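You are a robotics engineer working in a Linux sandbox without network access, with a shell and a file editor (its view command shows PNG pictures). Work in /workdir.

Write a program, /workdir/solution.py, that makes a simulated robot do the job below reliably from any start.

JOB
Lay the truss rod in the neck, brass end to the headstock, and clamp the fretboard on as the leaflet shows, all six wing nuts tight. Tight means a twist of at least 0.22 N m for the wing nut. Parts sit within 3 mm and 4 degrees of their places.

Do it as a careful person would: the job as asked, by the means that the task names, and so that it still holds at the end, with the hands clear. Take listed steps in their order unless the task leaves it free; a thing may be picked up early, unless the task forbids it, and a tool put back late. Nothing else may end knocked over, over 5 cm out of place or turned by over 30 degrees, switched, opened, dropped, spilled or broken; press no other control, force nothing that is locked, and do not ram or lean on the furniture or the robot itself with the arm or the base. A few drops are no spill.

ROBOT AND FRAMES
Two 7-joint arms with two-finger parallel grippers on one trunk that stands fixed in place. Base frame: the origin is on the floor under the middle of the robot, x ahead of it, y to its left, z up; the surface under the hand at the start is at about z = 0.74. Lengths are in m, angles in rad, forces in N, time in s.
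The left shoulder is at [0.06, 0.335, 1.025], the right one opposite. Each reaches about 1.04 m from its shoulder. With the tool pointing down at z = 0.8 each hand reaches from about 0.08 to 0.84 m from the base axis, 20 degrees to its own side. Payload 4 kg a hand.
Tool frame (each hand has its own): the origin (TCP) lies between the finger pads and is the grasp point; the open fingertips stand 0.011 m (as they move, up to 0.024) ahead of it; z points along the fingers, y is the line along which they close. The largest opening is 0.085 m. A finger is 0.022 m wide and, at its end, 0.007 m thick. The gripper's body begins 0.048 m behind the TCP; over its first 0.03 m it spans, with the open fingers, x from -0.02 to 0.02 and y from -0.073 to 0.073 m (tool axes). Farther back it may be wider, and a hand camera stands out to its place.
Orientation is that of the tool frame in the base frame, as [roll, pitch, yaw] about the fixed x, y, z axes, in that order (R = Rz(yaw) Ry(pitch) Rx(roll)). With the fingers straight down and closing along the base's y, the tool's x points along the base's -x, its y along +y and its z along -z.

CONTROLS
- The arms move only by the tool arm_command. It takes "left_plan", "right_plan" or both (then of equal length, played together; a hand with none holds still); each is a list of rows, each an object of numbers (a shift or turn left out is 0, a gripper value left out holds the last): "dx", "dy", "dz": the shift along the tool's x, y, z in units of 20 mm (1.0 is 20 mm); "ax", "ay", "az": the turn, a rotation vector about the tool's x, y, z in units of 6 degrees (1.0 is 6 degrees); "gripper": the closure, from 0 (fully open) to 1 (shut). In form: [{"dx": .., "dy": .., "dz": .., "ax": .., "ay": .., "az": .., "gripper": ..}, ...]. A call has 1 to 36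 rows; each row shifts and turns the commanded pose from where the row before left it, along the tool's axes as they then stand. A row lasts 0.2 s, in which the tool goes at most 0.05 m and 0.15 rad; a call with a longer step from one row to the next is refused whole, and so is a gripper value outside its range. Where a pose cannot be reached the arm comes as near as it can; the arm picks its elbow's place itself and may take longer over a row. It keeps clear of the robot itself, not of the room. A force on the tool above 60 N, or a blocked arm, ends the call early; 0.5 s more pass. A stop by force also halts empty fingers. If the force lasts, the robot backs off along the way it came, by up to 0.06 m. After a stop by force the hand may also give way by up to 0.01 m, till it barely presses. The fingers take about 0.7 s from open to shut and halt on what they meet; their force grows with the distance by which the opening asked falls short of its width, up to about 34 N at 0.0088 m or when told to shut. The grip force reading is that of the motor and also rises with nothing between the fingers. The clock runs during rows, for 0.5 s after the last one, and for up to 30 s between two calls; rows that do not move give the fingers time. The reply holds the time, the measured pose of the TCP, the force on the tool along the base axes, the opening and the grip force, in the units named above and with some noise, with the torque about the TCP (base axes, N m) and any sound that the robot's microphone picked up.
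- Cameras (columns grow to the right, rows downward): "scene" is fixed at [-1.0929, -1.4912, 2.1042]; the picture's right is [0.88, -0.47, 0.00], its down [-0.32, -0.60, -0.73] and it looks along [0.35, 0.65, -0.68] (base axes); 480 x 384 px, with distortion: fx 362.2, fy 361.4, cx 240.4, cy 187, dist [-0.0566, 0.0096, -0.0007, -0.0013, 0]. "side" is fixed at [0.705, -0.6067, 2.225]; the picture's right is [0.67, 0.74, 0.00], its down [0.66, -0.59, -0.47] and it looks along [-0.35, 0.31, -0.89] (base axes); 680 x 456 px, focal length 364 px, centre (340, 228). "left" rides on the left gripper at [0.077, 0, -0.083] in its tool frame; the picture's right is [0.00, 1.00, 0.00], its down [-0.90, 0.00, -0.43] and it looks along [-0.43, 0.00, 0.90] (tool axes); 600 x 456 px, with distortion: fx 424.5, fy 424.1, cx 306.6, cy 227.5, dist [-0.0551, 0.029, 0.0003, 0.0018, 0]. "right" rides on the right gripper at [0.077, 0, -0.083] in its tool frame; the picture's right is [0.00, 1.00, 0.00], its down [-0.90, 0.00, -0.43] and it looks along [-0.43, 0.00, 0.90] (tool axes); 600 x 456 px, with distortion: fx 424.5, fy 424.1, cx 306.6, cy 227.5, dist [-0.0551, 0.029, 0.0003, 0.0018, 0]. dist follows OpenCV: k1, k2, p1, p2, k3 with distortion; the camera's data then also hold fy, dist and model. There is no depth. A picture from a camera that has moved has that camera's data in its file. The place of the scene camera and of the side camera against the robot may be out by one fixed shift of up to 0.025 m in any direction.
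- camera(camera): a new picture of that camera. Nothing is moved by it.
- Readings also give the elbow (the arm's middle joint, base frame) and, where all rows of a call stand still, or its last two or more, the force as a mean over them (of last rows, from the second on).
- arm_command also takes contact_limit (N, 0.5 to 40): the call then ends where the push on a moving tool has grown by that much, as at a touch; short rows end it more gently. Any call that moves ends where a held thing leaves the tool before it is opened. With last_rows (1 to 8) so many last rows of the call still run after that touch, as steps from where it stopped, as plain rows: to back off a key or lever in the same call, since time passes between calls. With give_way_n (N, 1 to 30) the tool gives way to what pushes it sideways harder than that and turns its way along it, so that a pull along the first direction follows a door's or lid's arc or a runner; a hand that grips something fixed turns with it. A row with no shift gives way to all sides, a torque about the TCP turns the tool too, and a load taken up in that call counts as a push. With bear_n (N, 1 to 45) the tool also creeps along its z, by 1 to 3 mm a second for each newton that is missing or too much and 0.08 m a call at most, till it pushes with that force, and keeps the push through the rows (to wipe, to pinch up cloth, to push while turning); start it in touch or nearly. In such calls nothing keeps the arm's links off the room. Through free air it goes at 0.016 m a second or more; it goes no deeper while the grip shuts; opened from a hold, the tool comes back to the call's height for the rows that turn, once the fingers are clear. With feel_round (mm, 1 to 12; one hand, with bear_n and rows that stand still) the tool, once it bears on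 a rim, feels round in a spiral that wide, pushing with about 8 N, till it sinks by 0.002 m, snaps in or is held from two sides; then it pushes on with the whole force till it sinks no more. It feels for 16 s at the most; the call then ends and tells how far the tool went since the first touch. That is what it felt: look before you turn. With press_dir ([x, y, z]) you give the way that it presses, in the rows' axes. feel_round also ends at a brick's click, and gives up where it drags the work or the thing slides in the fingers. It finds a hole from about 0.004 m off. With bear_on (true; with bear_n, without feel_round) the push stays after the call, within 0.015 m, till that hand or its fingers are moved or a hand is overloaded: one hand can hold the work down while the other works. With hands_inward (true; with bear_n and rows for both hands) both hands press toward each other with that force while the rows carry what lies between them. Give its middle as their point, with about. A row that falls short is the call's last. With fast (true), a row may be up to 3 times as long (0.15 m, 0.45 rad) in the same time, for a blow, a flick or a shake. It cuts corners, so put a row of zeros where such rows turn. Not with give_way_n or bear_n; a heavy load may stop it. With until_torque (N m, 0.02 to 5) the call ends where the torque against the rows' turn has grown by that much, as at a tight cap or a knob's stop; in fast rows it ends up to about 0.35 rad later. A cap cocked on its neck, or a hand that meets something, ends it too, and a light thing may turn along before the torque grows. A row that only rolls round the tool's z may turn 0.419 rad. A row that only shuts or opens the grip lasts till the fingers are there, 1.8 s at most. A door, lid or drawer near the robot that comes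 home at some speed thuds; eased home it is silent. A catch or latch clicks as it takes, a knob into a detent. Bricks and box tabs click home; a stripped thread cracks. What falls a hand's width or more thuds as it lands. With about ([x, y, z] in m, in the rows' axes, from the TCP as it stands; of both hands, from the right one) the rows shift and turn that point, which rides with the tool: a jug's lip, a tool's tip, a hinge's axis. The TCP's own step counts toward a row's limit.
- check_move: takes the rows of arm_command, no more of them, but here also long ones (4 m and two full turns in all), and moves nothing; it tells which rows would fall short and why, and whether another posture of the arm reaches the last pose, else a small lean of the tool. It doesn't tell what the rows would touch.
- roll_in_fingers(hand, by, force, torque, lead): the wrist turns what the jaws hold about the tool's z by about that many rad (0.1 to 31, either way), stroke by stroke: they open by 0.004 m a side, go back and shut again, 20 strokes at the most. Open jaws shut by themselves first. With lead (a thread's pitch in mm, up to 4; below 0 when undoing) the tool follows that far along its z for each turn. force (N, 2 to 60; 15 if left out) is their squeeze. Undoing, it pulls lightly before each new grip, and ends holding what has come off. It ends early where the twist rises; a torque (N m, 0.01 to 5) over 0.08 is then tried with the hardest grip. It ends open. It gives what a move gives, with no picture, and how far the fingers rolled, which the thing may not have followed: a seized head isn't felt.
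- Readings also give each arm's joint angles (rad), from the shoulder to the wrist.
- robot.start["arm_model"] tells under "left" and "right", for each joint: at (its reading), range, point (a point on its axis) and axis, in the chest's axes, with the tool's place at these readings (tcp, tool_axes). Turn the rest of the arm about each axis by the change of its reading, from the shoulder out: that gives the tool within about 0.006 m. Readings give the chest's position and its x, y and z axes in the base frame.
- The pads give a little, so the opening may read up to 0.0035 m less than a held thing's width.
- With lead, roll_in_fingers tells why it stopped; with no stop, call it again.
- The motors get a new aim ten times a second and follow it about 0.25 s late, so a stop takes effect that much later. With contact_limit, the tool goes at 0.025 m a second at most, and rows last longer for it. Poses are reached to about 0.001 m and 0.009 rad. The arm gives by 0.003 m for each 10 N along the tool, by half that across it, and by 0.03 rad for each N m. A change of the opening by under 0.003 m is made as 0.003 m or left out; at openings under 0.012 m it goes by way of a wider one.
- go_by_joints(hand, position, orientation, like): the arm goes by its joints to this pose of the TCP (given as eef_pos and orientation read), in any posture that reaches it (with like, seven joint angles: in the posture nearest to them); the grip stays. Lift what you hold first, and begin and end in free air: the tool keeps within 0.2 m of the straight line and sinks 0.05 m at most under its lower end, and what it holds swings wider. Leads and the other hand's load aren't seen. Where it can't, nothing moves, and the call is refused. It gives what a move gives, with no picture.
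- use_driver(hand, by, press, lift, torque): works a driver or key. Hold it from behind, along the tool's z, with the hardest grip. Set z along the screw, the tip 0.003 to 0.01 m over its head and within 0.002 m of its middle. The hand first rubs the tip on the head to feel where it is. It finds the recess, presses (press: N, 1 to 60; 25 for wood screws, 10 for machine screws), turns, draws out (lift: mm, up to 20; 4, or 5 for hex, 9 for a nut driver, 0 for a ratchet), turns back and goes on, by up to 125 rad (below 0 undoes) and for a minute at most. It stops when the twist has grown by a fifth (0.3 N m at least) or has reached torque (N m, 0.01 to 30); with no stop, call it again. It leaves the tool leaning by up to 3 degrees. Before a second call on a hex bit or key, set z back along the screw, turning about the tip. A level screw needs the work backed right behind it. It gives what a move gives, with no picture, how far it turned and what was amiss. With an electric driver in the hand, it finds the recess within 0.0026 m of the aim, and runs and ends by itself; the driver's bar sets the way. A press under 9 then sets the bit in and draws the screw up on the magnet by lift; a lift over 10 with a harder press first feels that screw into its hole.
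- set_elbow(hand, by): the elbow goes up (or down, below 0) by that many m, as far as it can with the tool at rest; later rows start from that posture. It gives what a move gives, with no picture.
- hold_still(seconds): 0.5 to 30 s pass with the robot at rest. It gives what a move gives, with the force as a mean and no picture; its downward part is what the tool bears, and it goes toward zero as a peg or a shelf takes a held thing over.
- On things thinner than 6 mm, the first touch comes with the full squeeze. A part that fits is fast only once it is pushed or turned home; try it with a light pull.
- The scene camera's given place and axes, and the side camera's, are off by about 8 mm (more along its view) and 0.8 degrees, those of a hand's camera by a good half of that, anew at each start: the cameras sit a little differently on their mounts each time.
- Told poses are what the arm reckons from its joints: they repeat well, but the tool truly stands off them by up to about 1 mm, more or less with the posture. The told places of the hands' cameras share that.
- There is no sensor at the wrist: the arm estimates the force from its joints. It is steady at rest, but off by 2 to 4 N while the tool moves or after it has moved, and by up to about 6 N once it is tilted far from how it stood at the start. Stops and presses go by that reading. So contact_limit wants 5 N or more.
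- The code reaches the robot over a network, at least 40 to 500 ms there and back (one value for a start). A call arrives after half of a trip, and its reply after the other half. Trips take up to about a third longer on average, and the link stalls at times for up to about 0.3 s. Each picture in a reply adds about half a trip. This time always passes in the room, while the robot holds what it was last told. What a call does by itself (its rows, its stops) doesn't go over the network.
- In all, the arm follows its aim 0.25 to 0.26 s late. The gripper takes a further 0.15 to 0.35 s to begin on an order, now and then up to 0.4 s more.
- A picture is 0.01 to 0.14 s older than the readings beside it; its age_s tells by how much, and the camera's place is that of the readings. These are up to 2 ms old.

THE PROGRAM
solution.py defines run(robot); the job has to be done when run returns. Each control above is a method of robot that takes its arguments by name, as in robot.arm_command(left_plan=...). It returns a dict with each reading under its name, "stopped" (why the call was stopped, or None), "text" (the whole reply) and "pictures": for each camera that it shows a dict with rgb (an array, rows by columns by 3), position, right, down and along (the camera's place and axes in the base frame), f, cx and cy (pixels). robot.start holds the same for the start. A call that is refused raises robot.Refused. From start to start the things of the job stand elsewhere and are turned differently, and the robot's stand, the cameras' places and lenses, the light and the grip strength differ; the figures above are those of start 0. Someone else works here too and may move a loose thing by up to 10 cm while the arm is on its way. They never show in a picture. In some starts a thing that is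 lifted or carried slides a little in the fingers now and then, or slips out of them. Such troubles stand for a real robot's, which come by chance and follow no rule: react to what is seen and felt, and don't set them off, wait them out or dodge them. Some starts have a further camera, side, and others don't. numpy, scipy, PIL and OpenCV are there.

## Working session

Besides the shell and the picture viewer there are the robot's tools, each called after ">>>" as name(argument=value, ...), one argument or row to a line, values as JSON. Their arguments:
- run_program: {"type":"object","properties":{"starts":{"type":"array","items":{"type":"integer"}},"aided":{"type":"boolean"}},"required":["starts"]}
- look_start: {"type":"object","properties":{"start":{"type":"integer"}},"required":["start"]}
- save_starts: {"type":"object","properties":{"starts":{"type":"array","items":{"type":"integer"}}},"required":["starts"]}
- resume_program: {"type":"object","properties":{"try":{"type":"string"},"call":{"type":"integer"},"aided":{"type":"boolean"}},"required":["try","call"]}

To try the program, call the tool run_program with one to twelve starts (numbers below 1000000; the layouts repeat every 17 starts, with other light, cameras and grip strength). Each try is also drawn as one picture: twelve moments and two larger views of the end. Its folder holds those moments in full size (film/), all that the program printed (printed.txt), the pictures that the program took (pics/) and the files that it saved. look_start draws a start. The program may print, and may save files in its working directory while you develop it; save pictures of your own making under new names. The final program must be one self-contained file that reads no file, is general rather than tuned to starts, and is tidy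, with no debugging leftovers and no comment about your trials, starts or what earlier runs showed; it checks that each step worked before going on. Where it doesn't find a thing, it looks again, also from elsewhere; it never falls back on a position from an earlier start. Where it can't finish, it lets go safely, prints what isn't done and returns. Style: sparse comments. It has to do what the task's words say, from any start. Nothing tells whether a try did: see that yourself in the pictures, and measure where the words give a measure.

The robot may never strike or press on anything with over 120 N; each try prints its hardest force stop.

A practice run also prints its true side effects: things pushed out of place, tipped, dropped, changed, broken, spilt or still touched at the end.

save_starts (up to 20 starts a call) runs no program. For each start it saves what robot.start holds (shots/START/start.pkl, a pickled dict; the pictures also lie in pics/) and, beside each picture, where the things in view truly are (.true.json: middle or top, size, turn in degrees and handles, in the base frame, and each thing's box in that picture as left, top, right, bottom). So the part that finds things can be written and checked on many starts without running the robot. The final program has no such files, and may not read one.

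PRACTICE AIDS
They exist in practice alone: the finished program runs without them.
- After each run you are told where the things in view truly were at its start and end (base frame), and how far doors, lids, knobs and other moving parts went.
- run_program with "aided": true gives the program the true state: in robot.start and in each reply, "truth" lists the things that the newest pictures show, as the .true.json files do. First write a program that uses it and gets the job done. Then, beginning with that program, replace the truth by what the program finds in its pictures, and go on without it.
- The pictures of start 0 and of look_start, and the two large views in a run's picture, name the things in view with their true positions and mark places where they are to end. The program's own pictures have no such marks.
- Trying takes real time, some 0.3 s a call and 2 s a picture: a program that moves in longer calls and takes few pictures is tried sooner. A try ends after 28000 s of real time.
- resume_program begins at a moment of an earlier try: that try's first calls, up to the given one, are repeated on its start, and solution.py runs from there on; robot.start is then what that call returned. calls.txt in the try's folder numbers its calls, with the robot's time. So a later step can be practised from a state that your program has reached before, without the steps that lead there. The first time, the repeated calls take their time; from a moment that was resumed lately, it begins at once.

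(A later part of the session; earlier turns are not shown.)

```bash
cd /workdir && cat src/c_parts.py src/d_find.py
```

```text
# ---------------------------------------------------------------- the parts
# A part's frame lies in the middle of its top face, with x along it (toward the headstock) and z up.

NECK_TOP = 47.5
PIN_HOLES = np.array([(-195.0, 12, 0), (195, -12, 0)])
CHANNEL = (-203.6, 222.8, 3.6)
PIN_TOP, BAR_TOP, STUD_TOP = 19.5, 42.0, 53.5
PITCH, LEAD_IN = 1.25, 3.6
STUDS = np.array([(x, y, STUD_TOP) for x in (-150, 0, 150) for y in (47, -47)], float)
TAPER = [(-235, -28.3), (235, -21), (235, 21), (-235, 28.3)]

NECK = join(polygon(rectangle(*CHANNEL)[::-1], 0, DARKER, 5),
            *(line((x, -2.2, 0), (x, 2.2, 0), Z, X * s, DARKER, 1) for x, s in ((CHANNEL[0], 1), (CHANNEL[1], -1))),
            *(ring(hole, 2.8, DARKER, hole=True, count=24) for hole in PIN_HOLES),
            pick(*(lambda e: (e, e.point[:, 0] < 234))(polygon(TAPER, 0, LESS_RED, 8, outline=True))))

FINGERS = join(*(part for s in (-1, 1) for part in (
    line((11, s * 43.9, -24), (11, s * 43.9, 4), X, -s * Y, DARKER, 2),
    line((11, s * 49, -24), (11, s * 49, -3), X, s * Y, DARKER, 2),
    line((11, s * 44.8, -26.4), (11, s * 48.2, -26.4), X, -Z, DARKER, 0.7),
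    line((10, s * 43.5, 8.7), (10, s * 48, 8.7), X, Z, -DARKER, 0.7),
    line((-5, s * 42.5, 10.8), (5, s * 42.5, 10.8), -s * Y, Z, -DARKER, 1.5),
    line((-11, s * 42.5, -18), (-11, s * 42.5, 4), -s * Y, -X, -DARKER, 2))))

JIG_BOXES = [Box((-256, -66, -NECK_TOP), (426, 66, -22)), Box((-235, -28, -22), (0, 28, 0)),
             Box((0, -24.6, -22), (235, 24.6, 0)), Box((235, -39, -22), (417, 39, 0))]
STUD_BOXES = [Box(stud - (4, 4, 76), stud + (4, 4, 0)) for stud in STUDS]
LEAFLET_BOX = Box((-216, -130, 0), (216, 3, 305), frame(axes=rot(X * 30 * DEG)))
REST_BOXES = [Box((-152, -35, -23), (152, 35, -14)), *(Box((x - 7, -33, -14), (x + 7, 33, -6)) for x in (-130, 130))]


def block(corners, height, colour, step):
    """The outline of a prism."""
    return join(polygon(corners, 0, colour, step, outline=True), polygon(corners, -height, colour, step, -Z, True))


def rod_edges(eye):
    across = unit((eye + Z * 4.5) * (0, 1, 1))
    parts = []
    for out in (np.cross(X, across), np.cross(across, X)):
        rim = np.sign(out) * (0, 1, 2.5) + out * 2 - Z * 4.5
        parts.append(line(rim - X * 196, rim + X * 186, across, out, LESS_BLUE, 5))
    ends = ((-212.3, ANY, False), (-199.8, LESS_BLUE, False), (190.3, LESS_BLUE, False), (212.3, LESS_YELLOW, True))
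    return join(*parts, *(line((x, -1.6, 0), (x, 1.6, 0), Z, X * np.sign(x), colour, 0.5, outline)
                          for x, colour, outline in ends))


def pin_edges(eye):
    ends = ((0, Z), (-30, -Z))
    return join(flanks(eye, -Z * 28.5, 27, 2.5, LESS_YELLOW, 1.0),
                *(ring(Z * z - face * depth, radius, LESS_YELLOW, face=face, outline=True)
                  for z, face in ends for depth, radius in ((0, 1.8), (1, 2.5))))


DOTS = [(x, 0) for x in (149.7, 89.6, 36.1, -11.6, -125.5, -155.6, -182.2)] + [(-73.5, 10), (-73.5, -10)]
FRETBOARD_EDGES = join(block(TAPER, 6, ANY, 12), *(ring((x, y, 0), 3.1, DARKER) for x, y in DOTS),
                       *(ring(hole, 2.9, ANY, hole=True) for hole in PIN_HOLES))
CAUL_EDGES = join(polygon(rectangle(-220, 220, 25), 0, DARKER),
                  *(ring(hole, 3.2, DARKER, hole=True, count=24) for hole in PIN_HOLES))
BAR_EDGES = join(block(rectangle(-62, 62, 12.4), 11.5, LESS_RED, 3),
                 *(ring((x, 0, 0), 4.85, DARKER, hole=True, count=24) for x in (-47, 47)))
BOARD_EDGES = join(block(rectangle(-85, 85, 70), 9, LESS_RED, 6),
                   polygon([(-45, -60), (45, -60), (45, -36), (-45, -36)], 12, DARKER, 3))
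BOARD_PINS = np.array([(-28.0, -48, 32), (28, -48, 32)])

# The wing nut's frame lies in the middle of its underside, with x along the wings.
WING = np.array([(8.5, 2.4), (11.5, 3.4), (19.3, 12.3), (19.3, 17.8), (16.3, 20.7), (12.6, 20.3), (6.6, 10)])
WING_HALF, HUB, BORE, HUB_TOP = 1.6, 8.3, 4.15, 10.0
HUB_FACES = ((0, -Z), (HUB_TOP, Z))
NUT_EDGES = join(
    *(line((s * a[0], t * WING_HALF, a[1]), (s * b[0], t * WING_HALF, b[1]), t * Y,
           unit((s * (b - a)[1], 0, (a - b)[0])), ANY, 1.5)
      for a, b in zip(WING, WING[1:]) for s in (-1, 1) for t in (-1, 1)),
    *(ring(Z * z, radius, ANY, radius == BORE, 32, face) for z, face in HUB_FACES for radius in (BORE, HUB)),
    *(edges_at(e.point, e.along, e.beyond, e.face, ANY, True)
      for e in (ring(Z * z, HUB, ANY, False, 32, face) for z, face in HUB_FACES)))


def nut_surface(step=1.6):
    """Evenly spread points on a wing nut, and their normals."""
    spots = []
    for a, b in itertools.product(np.arange(-19.6, 21, step), repeat=2):
        if BORE < np.hypot(a, b) < HUB:
            spots += [(a, b, z, *face) for z, face in HUB_FACES]
        if cv2.pointPolygonTest(np.float32(WING), (abs(a), b), False) > 0 and (abs(a) > HUB or b > HUB_TOP):
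            spots += [(a, s * WING_HALF, b, *(s * Y)) for s in (-1, 1)]
    for angle, z in itertools.product(np.arange(0, 2 * np.pi, step / HUB), np.arange(step / 2, HUB_TOP, step)):
        out = rot(Z * angle) @ X
        spots.append((*(out * HUB + Z * z), *out))
    for (a, b), s, y in itertools.product(zip(WING, WING[1:]), (-1, 1), (-step / 2, step / 2)):
        out = unit(b - a)[::-1] * (1, -1)
        spots += [(s * x, y, z, s * out[0], 0, out[1]) for x, z in np.linspace(a, b, round(norm(b - a) / step) + 1)[1:]]
    return np.hsplit(np.array(spots, np.float32), 2)


NUT_POINTS, NUT_NORMALS = nut_surface()

# Where the jaws may take a part: the line along which they close, how far below it the fingertips may reach,
# by how many degrees the hand may be turned against that line, for the jaws to pull the part straight,
# how steep the line may be, and whether the fingertips' corners have to go right down to the floor.
Pinch = namedtuple("Pinch", "point axis width depths cost skews slope cornered", defaults=(0, (0,), 0.6, False))


def both_ways(degrees):
    return np.unique([degrees, np.negative(degrees)]) * DEG


class Part:
    def __init__(self, name, edges, boxes, pinches=(), leans=(0,), rolls=(0,), spare=12.0, cloud=None):
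        self.name, self.edges, self.boxes, self.pinches, self.spare = name, edges, boxes, pinches, spare
        self.leans, self.rolls = both_ways(leans), both_ways(rolls)
        self.cloud = np.concatenate([box.surface(5) for box in boxes]) if cloud is None else cloud
        self.long = np.ptp(self.cloud[:, 0]) > 300

    def apart(self, pose, other):
        return norm(carry(pose, self.cloud) - carry(other, self.cloud)).max()


ROD = Part("truss rod", rod_edges, [Box((-212.5, -3, -9), (212.5, 3, 0))],
           [Pinch((x, 0, -4), Y, 6, (3.2, 2.3, 1.4), abs(x) / 40) for x in (0, -15, 15)], (0, 10), (0, 4, 8, 12))
FRETBOARD = Part("fretboard", FRETBOARD_EDGES, [Box((-235, -27, -6), (0, 27, 0)), Box((0, -23.5, -6), (235, 23.5, 0))],
                 [Pinch((x, 0, -2), Y, 49.3 - 0.031 * x, (10, 7, 3), abs(x + 25) / 40) for x in (-25, 22)], (0, 10, 20), spare=10)
CAUL = Part("caul", CAUL_EDGES, [Box((-220, -25, -24), (220, 25, 0))],
            [Pinch((x, 0, -10), Y, 50, (12, 6)) for x in (-22, 22)], (0, 10, 20, 30), spare=10)
BAR = Part("clamp bar", BAR_EDGES, [Box((-62, -12.5, -12), (62, 12.5, 0))],
           [Pinch((x, 0, -3), Y, 25, (7.3,), abs(x) / 40, (0, 15, 30, 45, 55)) for x in (0, -18, 18)], range(0, 51, 10), (0, 5))
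PIN = Part("pin", pin_edges, [Box((-2.5, -2.5, -30), (2.5, 2.5, 0))],
           [Pinch((0, 0, -5), rot(Z * a * DEG) @ Y, 5, (10,)) for a in range(0, 180, 15)], (0, 8, 16, 24, 32))
BOARD = Part("nut board", BOARD_EDGES, [Box((-85, -70, -9), (85, 70, 0)), Box((-45, -60, 0), (45, -36, 12)),
                                        *(Box((x - 3, y - 3, 0), (x + 3, y + 3, 12)) for x in (-57.5, 0, 57.5) for y in (2, 46))])
BY_HUB = Pinch((0, 0, 7), Y, 17, (5.5,), 0, (0, 12))
BY_TIPS = [Pinch((0, 0, 15), X, 39, (7.2, 5, 3), slope=0.18),
           *(Pinch((0, 0, 15.5), rot(Z * roll * DEG) @ X, 37.5, (7.1, 6.6), 0.3, slope=0.17, cornered=True) for roll in (-20, 20))]
BY_ENDS = Pinch((0, 0, 10), Z, 18, (7.2, 5, 3), 0, (0, 12))
NUT = Part("wing nut", NUT_EDGES, [Box((-7.5, -7.5, 0), (7.5, 7.5, 10)), Box((-19.5, -1.6, 9), (19.5, 1.6, 21)), Box((-14, -1.6, 3), (14, 1.6, 9))],
           [BY_HUB, *BY_TIPS, BY_ENDS], (0, 10, 20, 30, 36, 45, 54), (0, 8), cloud=NUT_POINTS[::3])


class Thing:
    def __init__(self, part, pose, vague=False):
        self.part, self.pose, self.vague, self.fitted = part, pose, vague, False

    @property
    def boxes(self):
        return [box.placed(self.pose) for box in ([Box((-21, -21, 0), (21, 21, 26))] if self.vague else self.part.boxes)]

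    @property
    def middle(self):
        return carry(self.pose, self.part.cloud.mean(0))


# ---------------------------------------------------------------- finding things

class Tints:
    """Colours as logarithms against the bench's."""

    def __init__(self, image):
        r, g, b = np.moveaxis(np.log(image + 0.015), -1, 0)
        self.red, self.yellow, self.light = r - g, g - b, g


class Map(Tints):
    """Views laid flat on a level plane."""

    def __init__(self, views, z, blockers=(), area=None, step=2.0):
        self.step = step
        self.points = np.stack(np.meshgrid(np.arange(200, 1020, step), np.arange(-800, 800, step), z, indexing="ij"), -1)[:, :, 0]
        shape = self.points.shape[:2]
        image, best = np.ones((*shape, 3), np.float32), np.zeros(shape)
        for view in views:
            uv = view.project(self.points.reshape(-1, 3)).reshape(*shape, 2)
            eye = view.camera[:3, 3]
            worth = (sample(view.free_mask(blockers), uv) > 0.99) * (eye[2] - z) / norm(self.points - eye) ** 3
            blur = 0.4 * step * view.focal[0] / (eye[2] - z)
            image[worth > best] = sample(cv2.GaussianBlur(view.image, (0, 0), blur), uv)[worth > best]
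            best = np.maximum(best, worth)
        super().__init__(image)
        self.seen = best > 0
        if area is not None:
            self.seen &= above(area, self.points)

    def match(self, likeness, outline, yaws, count=1, band=8.0):
        """The best places for an outline that is like that inside and unlike it in a band around, with their scores."""
        like = (likeness(self) * self.seen).astype(np.float32)
        half = int((norm(np.array(outline)).max() + band) / self.step) + 2

        def corners(yaw, middle):
            return [np.int32((np.array(outline) @ rot(Z * yaw)[:2, :2].T / self.step + middle)[:, ::-1] * 16)]

        def best_at(yaw):
            inside = cv2.fillPoly(np.zeros((2 * half + 1,) * 2, np.uint8), corners(yaw, half), 1, shift=4)
            around = (cv2.distanceTransform(1 - inside, cv2.DIST_L2, 3) <= band / self.step) - inside
            kernel = np.float32(inside / inside.sum() - 0.5 * around / around.sum())
            score = cv2.filter2D(like, -1, kernel, borderType=cv2.BORDER_CONSTANT)
            return float(score.max()), yaw, np.unravel_index(score.argmax(), score.shape)

        found = []
        for _ in range(count):
            score, yaw, cell = max(map(best_at, yaws))
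            found.append((flat(*self.points[cell], yaw), score))
            cv2.fillPoly(like, corners(yaw, cell), 0, shift=4)
        return found


def above(box, points):
    return box.distance(points * (1, 1, 0) + Z * box.pose[2, 3]) < 0


def bench_colour(views, bench):
    """The commonest colour in front of the robot."""
    points = np.array([(x, y, bench) for x in range(300, 900, 10) for y in range(-400, 400, 10)], float)
    colours = np.log(1.0 + np.concatenate([sample(v.rgb, v.project(points[v.sees(points)])[None])[0] for v in views]))
    spots = np.c_[np.diff(colours) / 0.04, colours[:, 1] / 0.15]
    near = norm(spots[::20, None] - spots) < 1
    return np.exp(colours[near[near.sum(1).argmax()]].mean(0)).astype(np.float32)


def ramp(values, none, full):
    return np.clip((values - none) / (full - none), 0, 1)


def neck_like(m):
    return ramp(m.red, 0.1, 0.18) * ramp(m.red, 0.5, 0.4) * ramp(m.light, -0.85, -0.6) * ramp(m.yellow, -0.02, 0.04)


def bench_like(m):
    return ramp(np.abs(m.red), 0.1, 0.06) * ramp(np.abs(m.yellow), 0.14, 0.08) * ramp(m.light, -0.6, -0.45)


def paper_like(m):
    return ramp(m.yellow, -0.06, -0.14) * ramp(m.light, -0.5, -0.2)


def rod_like(m):
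    return ramp(m.yellow, -0.15, -0.45) * ramp(m.red, -0.05, -0.25)


def fretboard_like(m):
    return ramp(m.light, -0.5, -0.75) * ramp(m.red, 0.05, 0.12) * ramp(m.red, 0.5, 0.4) * ramp(m.yellow, 0.08, 0.02)


def caul_like(m):
    around = cv2.GaussianBlur(np.clip(m.light, -0.3, 0.3), (0, 0), 40 / m.step)
    return bench_like(m) * ramp(m.light - around, -0.1, 0.2)


def board_like(m):
    return ramp(m.red, 0.05, 0.11) * ramp(m.red, 0.3, 0.25) * ramp(m.light, -0.15, -0.3) * ramp(m.yellow, -0.08, -0.03)


def bar_like(m):
    return ramp(m.red, 0.4, 0.6)


def steel_like(m):
    return ramp(m.yellow, -0.07, -0.17) * ramp(m.red, -0.35, -0.25) * ramp(m.red, 0.1, 0.0)


def find_bench(views, z):
    """The bench's top as a box."""
    m = Map(views, z, step=4.0)
    labels, _ = ndimage.label(ndimage.binary_opening((bench_like(m) > 0.5) & m.seen, iterations=2))
    points = m.points[labels == np.bincount(labels.ravel())[1:].argmax() + 1]
    return Box(points.min(0) - Z * 100, points.max(0))


def find_jig(views, z):
    m = Map(views, z + NECK_TOP)
    side = [(-235, 28), (235, 21), (273, 38), (387, 38), (417, 12)]
    body = side + [(x, -y) for x, y in side[::-1]]
    pose, score = m.match(neck_like, body, np.pi / 2 + np.arange(-12, 12.1, 1.5) * DEG)[0]
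    return pose if score > 0.3 else None


def find_leaflet(views, bench):
    """The pose of the leaflet's lower edge."""
    m = Map(views, bench.corners()[-1, 2], area=bench)
    pose, score = m.match(paper_like, rectangle(-210, 210, 10), np.pi / 2 + np.arange(-30, 31) * DEG)[0]
    return pose @ frame((0, 11, 0)) if score > 0.5 else None


def find_patches(views, likeness, z, areas, blockers, bench):
    """Where patches of some colour and of an area in that range lie on the bench, the best seen first."""
    found = []
    for view in views:
        free = view.free_mask(blockers)
        like = likeness(Tints(cv2.GaussianBlur(view.image, (0, 0), 0.8))) * free > 0.5
        _, _, stats, middles = cv2.connectedComponentsWithStats(np.uint8(ndimage.binary_closing(like)))
        for (left, top, wide, high, pixels), uv in zip(stats[1:], middles[1:]):
            point = view.on_level(uv, z)
            way = view.camera[:3, 3] - point
            scale = norm(way) / view.focal[0]
            if areas[0] < pixels * scale ** 2 < areas[1] and max(wide, high) * scale < 75 and above(bench.grown(-6), point):
                whole = free[max(top - 2, 0):top + high + 2, max(left - 2, 0):left + wide + 2].all()
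                found.append((norm(way) / unit(way)[2] ** 2 * (1 if whole else 3), point))
    points = []
    for _, point in sorted(found, key=lambda item: item[0]):
        if all(norm(point - other) > 20 for other in points):
            points.append(point)
    return points


def steel_maps(views, blockers=()):
    """For each view +1 where it shows bare steel, -1 where it does not and 0 where something is in the way."""
    return [(2 * steel_like(Tints(cv2.GaussianBlur(v.image, (0, 0), 0.7))) - 1) * v.free_mask(blockers) for v in views]


def nut_scores(views, maps, places, axes):
    """How well nut poses explain the steel in the pictures. Faces that mirror the bench do not look like steel."""
    scores = 0
    for view, steel in zip(views, maps):
        sight = np.einsum("ni,nij->nj", unit(view.camera[:3, 3] - places), axes)
        facing = sight @ NUT_NORMALS.T
        upward = 2 * facing * (axes[:, 2] @ NUT_NORMALS.T) - (sight * axes[:, 2]).sum(1)[:, None]
        weight = np.maximum(facing, 0) * ramp(upward, -0.25, 0.15)
        middle = places.mean(0)
        slopes = (view.project(middle + np.eye(3)) - view.project(middle - np.eye(3))) / 2
        uv = view.project(places)[:, None] + NUT_POINTS @ (axes.transpose(0, 2, 1) @ slopes)
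        scores += (sample(steel, uv) * weight).sum(1)
    return scores / len(views)


def search_nut(views, point, floor, blockers, chance):
    """Search all poses of a wing nut about a point, the stable ones most closely. Returns the best with its score."""
    maps = steel_maps(views, blockers)
    stable = np.array([(0, 0), (0, 90), (-20, 90), (20, 90), (0, 120)])[chance.integers(5, size=2000)]
    angles = np.r_[np.c_[stable, chance.uniform(0, 360, 2000)], chance.uniform(0, 360, (1000, 3))]
    turns = Rotation.from_euler("zxz", angles, degrees=True)
    middles = point + chance.normal(size=(3000, 3)) * (2, 2, 4)
    for generation in range(14):
        width = 0.75 ** generation
        axes = turns.as_matrix()
        places = middles - 10 * axes[:, :, 2]
        blurred = [cv2.GaussianBlur(steel, (0, 0), 0.5 + 3 * width) for steel in maps]
        sunk = np.maximum(floor - 0.5 - places[:, 2] - (axes[:, 2] @ NUT_POINTS.T).min(1), 0)
        scores = nut_scores(views, blurred, places, axes) - 2 * sunk
        order = np.argsort(-scores)
        best = frame(places[order[0]], axes[order[0]]), scores[order[0]]
        parents = np.repeat(order[:max(10, int(150 * width))], 10 if generation < 5 else 20)
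        steps = chance.normal(size=(len(parents), 6)) * width * (np.diff(parents, prepend=-1) == 0)[:, None]
        turns, middles = Rotation.from_rotvec(0.25 * steps[:, 3:]) * turns[parents], middles[parents] + 2.5 * steps[:, :3]
    return best


def rested(pose, floor, within):
    """A nut's pose with the errors taken out that it can't have if it stands or lies on the bench or the board."""
    axes, axis = pose[:3, :3], pose[:3, 2]
    for target in (Z, axis * (1, 1, 0)):
        if angle_between(axis, target) < within:
            axes = swing(axis, target) @ axes
    pose = frame(carry(pose, Z * 12) - 12 * axes[:, 2], axes)
    drop = min(floor + np.array([0.2, 9.2]) - carry(pose, NUT_POINTS)[:, 2].min(), key=abs)
    return shifted(pose, Z * 0.7 * drop) if abs(drop) < 3 else pose


def fit_nut(views, point, floor, blockers=()):
    """The pose of a wing nut near a point, and the agreement of its edges."""
    fits, chance = [(frame(point), 0.0)], np.random.default_rng(0)
    for _ in range(3):
        pose, score = search_nut(views, point, floor, blockers, chance)
        for start in (pose, rested(pose, floor, 25 * DEG)) if score > 15 else ():
            fits.append(refine(views, NUT_EDGES, start, (1, 1, 1, 0.1, 0.1, 0.1), reaches=(4, 3, 2)))
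        pose, share = max(fits, key=lambda fit: fit[1])
        if share > 0.72:
            break
    return rested(pose, floor, 8 * DEG), share


LOOKS = [(BOARD, 1, board_like, rectangle(-85, 85, 70), 9), (ROD, 1, rod_like, rectangle(-196, 196, 3.5), 9),
         (FRETBOARD, 1, fretboard_like, TAPER, 23), (CAUL, 1, caul_like, rectangle(-220, 220, 25), 24),
         (BAR, 3, bar_like, rectangle(-62, 62, 12.5), 12)]


def fit_flat(views, part, pose, along, across, turn, blockers=()):
    pose = search(views, part.edges, pose, (along, across, 0, 0, 0, turn), blockers)
    return refine(views, part.edges, pose, (3, 3, 0.7, 0.002, 0.0007, 0.03), blockers)


def find_flat(views, level, part, likeness, outline, yaw, count):
    """Poses of flat parts, which mostly lie along the jig."""
    found, span = [], (10, 6, (1.5 if part.long else 4) * DEG)
    for turns in ([np.arange(-10, 11)] if part.long else []) + [np.arange(-90, 90, 1.5 if part.long else 4)]:
        for start, score in level.match(likeness, outline, yaw + turns * DEG, count + 1):
            if score > 0.25 and len(found) < count:
                fits = [fit_flat(views, part, start @ flat(0, 0, 0, turn), *span) for turn in (0, np.pi)]
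                pose, share = max(fits, key=lambda fit: fit[1])
                if share > 0.5 and all(norm(pose[:3, 3] - other[:3, 3]) > 15 for other in found):
                    found.append(pose)
        if len(found) == count:
            break
    return found
```

```bash
cd /workdir && cat src/e_arm.py src/f_cell.py
```

```text
# ---------------------------------------------------------------- the arms

UPPER_ARM, FOREARM, WRIST = 420.8, 314.3, 309.5
OPEN = 85.0


def hand_axes(camera_side, lean=0.0, toward=None):
    """Fingers down with the camera on the side of that heading, then leaning toward a heading (the same if left out)."""
    toward = camera_side if toward is None else toward
    return rot(np.array([np.sin(toward), -np.cos(toward), 0]) * lean) @ rot(Z * (camera_side + np.pi)) @ DOWN


def lean_of(pose):
    return angle_between(pose[:3, 2], -Z)


def straightened(pose):
    return frame(pose[:3, 3], swing(pose[:3, 2], -Z) @ pose[:3, :3])


class Arm:
    def __init__(self, cell, name):
        self.cell, self.name = cell, name
        self.side = 1 if name == "left" else -1
        self.shoulder = np.array([60.0, 335 * self.side, 1025])
        self.base, self.mount = np.eye(4), MOUNT
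        self.bench_colour = np.float32([165, 146, 117])
        self.offset = np.array(cell.readings["pictures"][name]["position"]) * 1000 - (self.told @ MOUNT)[:3, 3]
        self.told_aim, self.moves = self.told, 0
        self.load, self.in_hand, self.origin = None, None, None
        self.posture = [*self.reading("joint angles")[:6].tolist(), 0.0]
        self.closure = 1 - min(self.opening / OPEN, 1)

    def reading(self, what):
        return np.array(self.cell.readings[f"{self.name}_{what}"], float)

    @property
    def told(self):
        return frame(self.reading("eef_pos") * 1000, Rotation.from_euler("xyz", self.reading("orientation")).as_matrix())

    @property
    def tool(self):
        return self.base @ self.told

    @property
    def aim(self):
        return self.base @ self.told_aim

    @property
    def opening(self):
        return float(self.reading("width")) * 1000

    @property
    def force(self):
        return self.reading("ft_force")

    @property
    def boxes(self):
        return [box.placed(self.tool) for box in HAND_BODY + finger_boxes(self.opening)]

    @property
    def wound_up(self):
        """Whether the shoulder has swung round into a posture in which it soon meets its stop."""
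        return abs(self.reading("joint angles")[0]) > 2.0

    def clouds(self, opening):
        """Points on the hand and on what it holds."""
        return hand_clouds(round(opening)) + ([carry(self.in_hand, self.load.part.cloud)] if self.load else [])

    def bearing(self, point):
        return np.arctan2(*(point - self.shoulder)[1::-1])

    def level_heading(self, pose):
        return heading(straightened(pose))

    def twist(self, pose):
        """About where the last joint stands in this pose."""
        return wrap(-self.side * (self.level_heading(pose) - self.bearing(pose[:3, 3] - WRIST * pose[:3, 2])))

    def stretch(self, pose):
        return norm(pose[:3, 3] - WRIST * pose[:3, 2] - self.shoulder)

    def reaches(self, pose, slack=0.0):
        """With a slack of 1 right up to the joints' ends."""
        wrist = pose[:3, 3] - WRIST * pose[:3, 2]
        span = norm(wrist - self.shoulder)
        if not 290 - 30 * slack < span < 724 + 9 * slack or wrist[0] < 190 - 50 * slack or wrist[2] < 850 - 20 * slack:
            return False
        if abs(self.twist(pose)) > 2.75 + 0.4 * slack:
            return False
        along = unit(wrist - self.shoulder)
        part = (UPPER_ARM ** 2 - FOREARM ** 2 + span ** 2) / (2 * span)
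        elbow = self.shoulder + along * part + unit(Z - along * along[2]) * np.sqrt(max(UPPER_ARM ** 2 - part ** 2, 0))
        # Where the upper arm stands upright, the shoulder may swing round.
        forward = (elbow - self.shoulder) @ unit(along * (1, 1, 0))
        return forward > 70 - 50 * slack and angle_between(wrist - elbow, pose[:3, 2]) < 1.9 + 0.12 * slack

    def raised(self, pose, z):
        """The pose at that height or above, drawn in or out as far as the arm's reach demands."""
        pose = shifted(pose, Z * max(0, z - pose[2, 3]))
        inward = unit((self.shoulder - pose[:3, 3] + WRIST * pose[:3, 2]) * (1, 1, 0))
        options = [shifted(pose, inward * far) for far in sorted(range(-100, 200, 10), key=abs)]
        return next((option for option in options if self.reaches(option, 0.6)), pose)

    def strain(self, pose):
        stretch = self.stretch(pose)
        return 0.06 * self.twist(pose) ** 2 + max(stretch - 680, 0) / 100 + max(400 - stretch, 0) / 200 + stretch / 2000

    def play(self, poses, closures=None, **options):
        """Send poses as rows. Returns why the motion ended early, or None."""
        for first in range(0, len(poses), 36):
            rows, before = [], self.aim
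            for k, pose in enumerate(poses[first:first + 36], first):
                step, before = inv(before) @ pose, pose
                values = np.r_[step[:3, 3] / 20, rotvec(step) / (6 * DEG)]
                rows.append(dict(zip(("dx", "dy", "dz", "ax", "ay", "az"), values.tolist())))
                if closures is not None and closures[k] != self.closure:
                    self.closure = rows[-1]["gripper"] = closures[k]
            stopped = self.cell.call("arm_command", **{f"{self.name}_plan": rows}, **options)
            self.told_aim = inv(self.base) @ before
            if self.load:
                self.load.pose = self.tool @ self.in_hand
            lag = difference(self.told, self.told_aim)
            if stopped or "bear_n" in options or norm(lag[:3]) > 8 or norm(lag[3:]) > 4 * DEG:
                self.told_aim, self.moves = self.told, 0
                if stopped or "bear_n" not in options:
                    return stopped or "the arm fell short"
        return None

    def line(self, start, goal, step=40.0, turn=0.13):
        """Poses along a straight, eased way. The hand turns the way round that its last joint allows."""
        twist = self.twist(start)
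        if np.array_equal(start, self.aim):
            joint = self.reading("joint angles")[6]
            twist = joint + wrap(twist - joint) if abs(twist) > 2.4 else twist
        bearings = [self.bearing(pose[:3, 3] - WRIST * pose[:3, 2]) for pose in (start, goal)]
        first = self.level_heading(start)
        spin = wrap(bearings[1] - bearings[0]) - self.side * (self.twist(goal) - twist)
        leans = [rotvec(swing(-Z, pose[:3, 2])) for pose in (start, goal)]
        rows = max(norm(goal[:3, 3] - start[:3, 3]) / step, (abs(spin) + norm(leans[1] - leans[0])) / turn)
        pace = np.ones(max(int(np.ceil(rows)), 1))
        pace = np.r_[0.5, pace, 0.5] if rows > 1.5 else pace
        return [frame(start[:3, 3] + (goal[:3, 3] - start[:3, 3]) * s,
                      rot(leans[0] + (leans[1] - leans[0]) * s) @ hand_axes(first + spin * s))
                for s in np.cumsum(pace) / pace.sum()]

    def route(self, goals, **pace):
        poses = [self.aim]
        for goal in goals:
            poses += self.line(poses[-1], goal, **pace)
        return poses[1:]

    def move(self, *goals, opening=None, **pace):
        """Through free air."""
        poses = self.route(goals, **pace)
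        stopped = self.play(poses, None if opening is None else [1 - opening / OPEN] * len(poses))
        if stopped:
            raise Trouble(f"the {self.name} hand was stopped on its way: {stopped}")
        self.moves += 1
        self.told_aim = nudged(self.told_aim, difference(self.told, self.told_aim) / min(self.moves + 1, 7))

    def unwind(self):
        self.play(self.route([self.raised(shifted(self.aim, Z * 60), 900)]))
        self.move(frame((400, 400 * self.side, 1040), hand_axes(0.2 * self.side)))
        self.cell.call("go_by_joints", hand=self.name, position=self.reading("eef_pos").tolist(),
                       orientation=self.reading("orientation").tolist(), like=self.posture)
        self.told_aim, self.moves = self.told, 0

    def square_up(self, goal):
        """The motors turn the hand in steps: try aims near the goal till one leaves it true about the vertical."""
        for k in range(8):
            if abs(difference(self.tool, goal)[5]) < 0.1 * DEG:
                break
            self.play([nudged(goal, np.r_[0, 0, 0, np.cos(2.4 * k), np.sin(2.4 * k), 0.5 * np.cos(1.5 * k)] * 0.35 * DEG)] * 2)

    def slide(self, shifts, **options):
        """Through these shifts from where the tool is aimed."""
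        return self.play([shifted(self.aim, shift) for shift in shifts], **options)

    def turning(self, angle, pace=0.39, centre=None):
        """Poses that turn the hand clockwise, as seen from above, about its own z or a parallel line through centre."""
        count, pivot = int(np.ceil(abs(angle) / pace)), frame(self.aim[:3, 3] if centre is None else centre, self.aim[:3, :3])
        return [pivot @ flat(0, 0, 0, angle * (k + 1) / count) @ inv(pivot) @ self.aim for k in range(count)]

    def jaws(self, opening):
        self.play([self.aim] * 2, [1 - opening / OPEN] * 2)

    def feel(self, way, limit=6.0, step=1.0):
        """Go that way until something is touched. Returns how far the tool went."""
        start, count = self.tool[:3, 3], int(np.ceil(norm(way) / step))
        self.slide([way * (k + 1) / count for k in range(count)], contact_limit=limit)
        return (self.tool[:3, 3] - start) @ unit(way)

    def feel_round(self, width, force=8.0):
        """Bear down and feel for a hole. Returns how far the tool sank."""
        start = self.tool[2, 3]
        self.play([self.aim] * 2, bear_n=force, feel_round=width, press_dir=(-self.aim[2, :3]).tolist())
        return start - self.tool[2, 3]

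    def look(self):
        return View(self, self.cell.picture(self.name))

    def view_poses(self, target, distance, twists, slants):
        """Poses in reach from which the camera looks at target; a slant of 0 is straight down."""
        target = np.asarray(target, float)
        for slant, twist in itertools.product(slants, twists):
            axes = hand_axes(self.bearing(target) - self.side * twist, 25.5 * DEG - slant)
            pose = frame(target - axes @ (MOUNT[:3, 3] + MOUNT[:3, 2] * distance), axes)
            if self.reaches(pose):
                yield pose


# ---------------------------------------------------------------- the work cell

class Cell:
    """The robot and what it knows of the bench."""

    def __init__(self, robot):
        self.robot, self.readings, self.report = robot, dict(robot.start), ""
        self.left, self.right = Arm(self, "left"), Arm(self, "right")
        self.arms = (self.left, self.right)
        self.level, self.bench, self.jig, self.leaflet = 740.0, None, None, []
        self.fixtures, self.things, self.pins_in_board = [], [], list(BOARD_PINS)

    def call(self, control, **arguments):
        try:
            reply = getattr(self.robot, control)(**arguments)
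        except self.robot.Refused as refusal:
            raise Trouble(f"{control} was refused: {refusal}") from refusal
        self.readings.update(reply)
        self.report = reply["text"]
        return reply["stopped"]

    def picture(self, camera):
        return self.robot.camera(camera=camera)["pictures"][camera]

    def nearest(self, point):
        return min(self.arms, key=lambda arm: norm(point - arm.shoulder))

    def loose(self, part):
        return [thing for thing in self.things if thing.part is part and not thing.fitted]

    def boxes(self, skip=()):
        skip = [*skip, *(arm.load for arm in self.arms)]
        return self.fixtures + [box for thing in self.things if thing not in skip for box in thing.boxes]

    def obstacles(self, arm, skip=()):
        """All that stands in an arm's way, the other hand included."""
        other = self.arms[arm is self.left]
        return Obstacles(self.boxes(skip) + [box.grown(12) for box in other.boxes] + (other.load.boxes if other.load else []))

    def ways(self, arm, goal):
        """Ways to a pose, the lowest first."""
        yield [goal]
        start = arm.aim
        for z, straighten in itertools.product((max(start[2, 3], goal[2, 3]), 850, 905, 950, 1020), range(3)):
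            up = arm.raised(straightened(start) if straighten else start, z)
            over = arm.raised(straightened(goal) if straighten > 1 else goal, z)
            middle = arm.line(up, over, step=10)
            middle = middle[len(middle) // 2]
            yield [up, over, goal]
            for x in (660, 560):
                if middle[0, 3] > x:
                    yield [up, shifted(middle, X * (x - middle[0, 3])), over, goal]

    def way(self, arm, goal, opening=0):
        """The lowest free way to a pose, or None."""
        obstacles, clouds = self.obstacles(arm), arm.clouds(max(arm.opening, opening))
        need = min(14, obstacles.gap(clouds, arm.aim), obstacles.gap(clouds, goal)) - 0.5
        for slack in (0.7, 1.2):
            for way in self.ways(arm, goal):
                poses = arm.route(way, step=15, turn=0.1)
                within = [arm.reaches(pose, slack) for pose in poses]
                if not arm.reaches(arm.aim, slack):
                    within = within[within.index(True):] if any(within[:20]) else within
                if all(within) and all(obstacles.gap(clouds, pose) > need for pose in poses):
                    return way
        return None

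    def approach(self, arm, goals, opening=None):
        """Go to the first of the goals that there is a free way to. Returns whether there was one."""
        long_load = arm.load and arm.load.part.long
        if arm.wound_up and not long_load:
            arm.unwind()
        way = next(filter(None, (self.way(arm, goal, opening or 0) for goal in itertools.islice(goals, 8))), None)
        if way:
            arm.move(*way, opening=opening, **(dict(step=22, turn=0.06) if long_load else {}))
        return bool(way)

    def travel(self, arm, goal, opening=None):
        if not self.approach(arm, [goal], opening):
            raise Trouble(f"the {arm.name} hand has no free way")

    def park(self, arm):
        rest = frame((430, 560 * arm.side, 990), hand_axes(0.5 * arm.side))
        if norm(arm.aim[:3, 3] - rest[:3, 3]) > 20:
            self.travel(arm, rest)

    def clear_for(self, arm):
        """Take the other hand out of the way, unless it holds something."""
        other = self.arms[arm is self.left]
        if not other.load:
            self.park(other)

    def inspect(self, arm, point, distance=180.0, slants=(0.1,), skip=(), across=np.zeros(3)):
        """Pictures of a point from different sides, at about these slants."""
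        self.clear_for(arm)
        obstacles, other = self.obstacles(arm), self.arms[arm is self.left]
        blockers = self.boxes(skip) + [box for box in other.boxes if box.distance(point) > 15]
        poses = [pose for far in (distance, distance + 60, distance + 130)
                 for pose in arm.view_poses(point, far, np.arange(-2.4, 2.5, 0.4), np.arange(-0.45, 1.25, 0.15))]
        views = []

        def suits(pose):
            hidden = any(box.hides((pose @ MOUNT)[:3, 3], point[None] + Z * 8, 3)[0] for box in blockers)
            return not hidden and obstacles.gap(hand_clouds(OPEN), pose) > 20

        for slant in slants:
            def cost(pose):
                way = (pose @ MOUNT)[:3, 3] - point
                alike = sum(angle_between(way, view.camera[:3, 3] - point) < 0.5 for view in views)
                effort = 5 * abs(arm.twist(pose) - arm.twist(arm.aim)) + 12 * lean_of(pose)
                astray = abs(angle_between(way, Z) - slant) + 2 * abs(unit(way) @ across)
                return effort + 60 * astray + 0.4 * norm(way) + 100 * alike

            if self.approach(arm, filter(suits, sorted(poses, key=cost)), OPEN):
                views.append(arm.look())
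        return views

    def survey(self, spots=((690, 300, 0), (380, 300, 0.4))):
        views = []
        for arm in self.arms:
            self.clear_for(arm)
            for x, y, slant in spots:
                poses = arm.view_poses((x, y * arm.side, self.level), 530, (0,), slant + np.array([0, -0.1, 0.1, -0.2, 0.2]))
                if self.approach(arm, poses, OPEN):
                    views.append(arm.look())
        return views

    def set_up(self):
        """Find the jig and the room around it, and calibrate the hands' cameras on it."""
        self.fixtures = [Box((200, -900, 0), (1100, 900, self.level + 110))]
        views = self.survey()
        for arm in self.arms:
            arm.bench_colour = bench_colour([view for view in views if view.arm is arm], self.level)
        self.jig = find_jig(views, self.level)
        if self.jig is None:
            raise Trouble("the neck in its jig is not to be seen")
        self.calibrate([view for arm in self.arms[::-1] for view in self.calibration_views(arm)])
        self.bench = find_bench(views, self.level)
        leaflet = find_leaflet(views, self.bench)
        self.leaflet = [] if leaflet is None else [LEAFLET_BOX.placed(leaflet)]
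        self.fixtures = [Box((200, -1000, 600), (1300, 1000, self.level)), *self.leaflet,
                         *(box.placed(self.jig) for box in JIG_BOXES + STUD_BOXES)]
        self.take_stock(views)
        self.fixtures += [box.placed(thing.pose) for thing in self.loose(FRETBOARD) for box in REST_BOXES]

    def calibration_views(self, arm):
        self.clear_for(arm)
        ends = carry(self.jig, [(-190, 0, 0), (205, 0, 0)])
        spots = [p for p in np.linspace(*ends, 20) if norm((p - arm.shoulder)[:2]) < 630] or [ends[int(arm.side > 0)]]
        outer, inner = (spots[-1], spots[0]) if arm is self.left else (spots[0], spots[-1])
        views = []
        for target, distance, twist, slant in ((outer, 200, 1.7, 0.45), (inner, 230, 1.2, 0.2), (inner, 200, 0, 0),
                                               (outer, 330, 0, 0.45), (outer, 200, -0.6, 0.1), (outer, 220, -1.8, 0.45)):
            poses = arm.view_poses(target, distance, (twist, twist / 2), (slant, 0.2, 0))
            if self.approach(arm, (shifted(pose, Z * max(0, self.level + 150 - pose[2, 3])) for pose in poses)):
                views.append(arm.look())
        return views

    def calibrate(self, views):
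        """Fit the cameras' mounts, the arms' places and the jig to pictures of the neck and of the fingers."""
        for _ in range(3):
            fits = [(view, *refine([view], NECK, search([view], NECK, self.jig, (24, 16, 0, 0, 0, 0.026)), (5, 5, 5, 0.01, 0.01, 0.02)))
                    for view in views]
            changes = [difference(pose, self.jig) for _, pose, share in fits if share > 0.7] or [np.zeros(6)]
            self.jig = nudged(self.jig, np.median(changes, 0) * (1, 1, 0, 0, 0, 1))
            if len(changes) == len(views):
                break
        first, middle = self.jig, frame(self.jig[:3, 3])
        spread = 2 * [5, 5, 5, 0.01, 0.01, 0.01, 0.4, 0.4, 0.4, 0.001, 0.001, 0.001] + [10, 10, 0.3, 2e-4, 2e-4, 0.03]

        def apply(x):
            for arm, own in zip(self.arms, x[:24].reshape(2, 12)):
                arm.mount, arm.base = nudged(MOUNT, own[:6]), nudged(middle, own[6:]) @ inv(middle)
            self.jig = nudged(first, x[24:])

        def misses(x):
            apply(x)
            return np.concatenate([t.misses(self.jig) for t in neck] + [t.misses(None) for t in fingers])

        neck = [trace for view, pose, share in fits if share > 0.7 for trace in traces([view], NECK, pose, 2)]
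        fingers, x = [], np.zeros(30)
        for scale, reach in ((3, 5), (1.2, 3), (0.7, 2), (0.5, 2)):
            if min(sum(trace.view.arm is arm for trace in neck) for arm in self.arms) < 3:
                raise Trouble("the neck is not seen clearly")
            x = solve(misses, np.concatenate([t.weight for t in neck] + [0.3 * t.weight for t in fingers]), spread, scale, x, 2)
            apply(x)
            neck, fingers = traces(views, NECK, self.jig, reach), traces(views, FINGERS, None, 3 * reach)
        if agreement(neck, self.jig) < 0.7:
            raise Trouble("the cameras' pictures of the neck do not agree")
        self.level = self.jig[2, 3] - NECK_TOP

    def take_stock(self, views):
        """Find all loose things anew."""
        self.things = [thing for thing in self.things if thing.fitted]
        hidden = self.leaflet + [box for thing in self.things for box in thing.boxes]
        for part, count, likeness, outline, height in LOOKS:
            count -= sum(thing.part is part for thing in self.things)
            if count:
                level = Map(views, self.level + height, hidden, self.bench)
                found = find_flat(views, level, part, likeness, outline, heading(self.jig), count)
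                self.things += [Thing(part, pose) for pose in found]
        for board in self.loose(BOARD):
            self.things += [Thing(PIN, board.pose @ frame(top)) for top in self.pins_in_board]
        hidden += [box.grown(6).placed(self.jig) for box in STUD_BOXES] + [box.grown(2) for rod in self.loose(ROD) for box in rod.boxes]
        for point in find_patches(views, steel_like, self.level + 11, (100, 900), hidden, self.bench):
            self.things.append(Thing(NUT, frame(point - Z * 11), vague=True))
```

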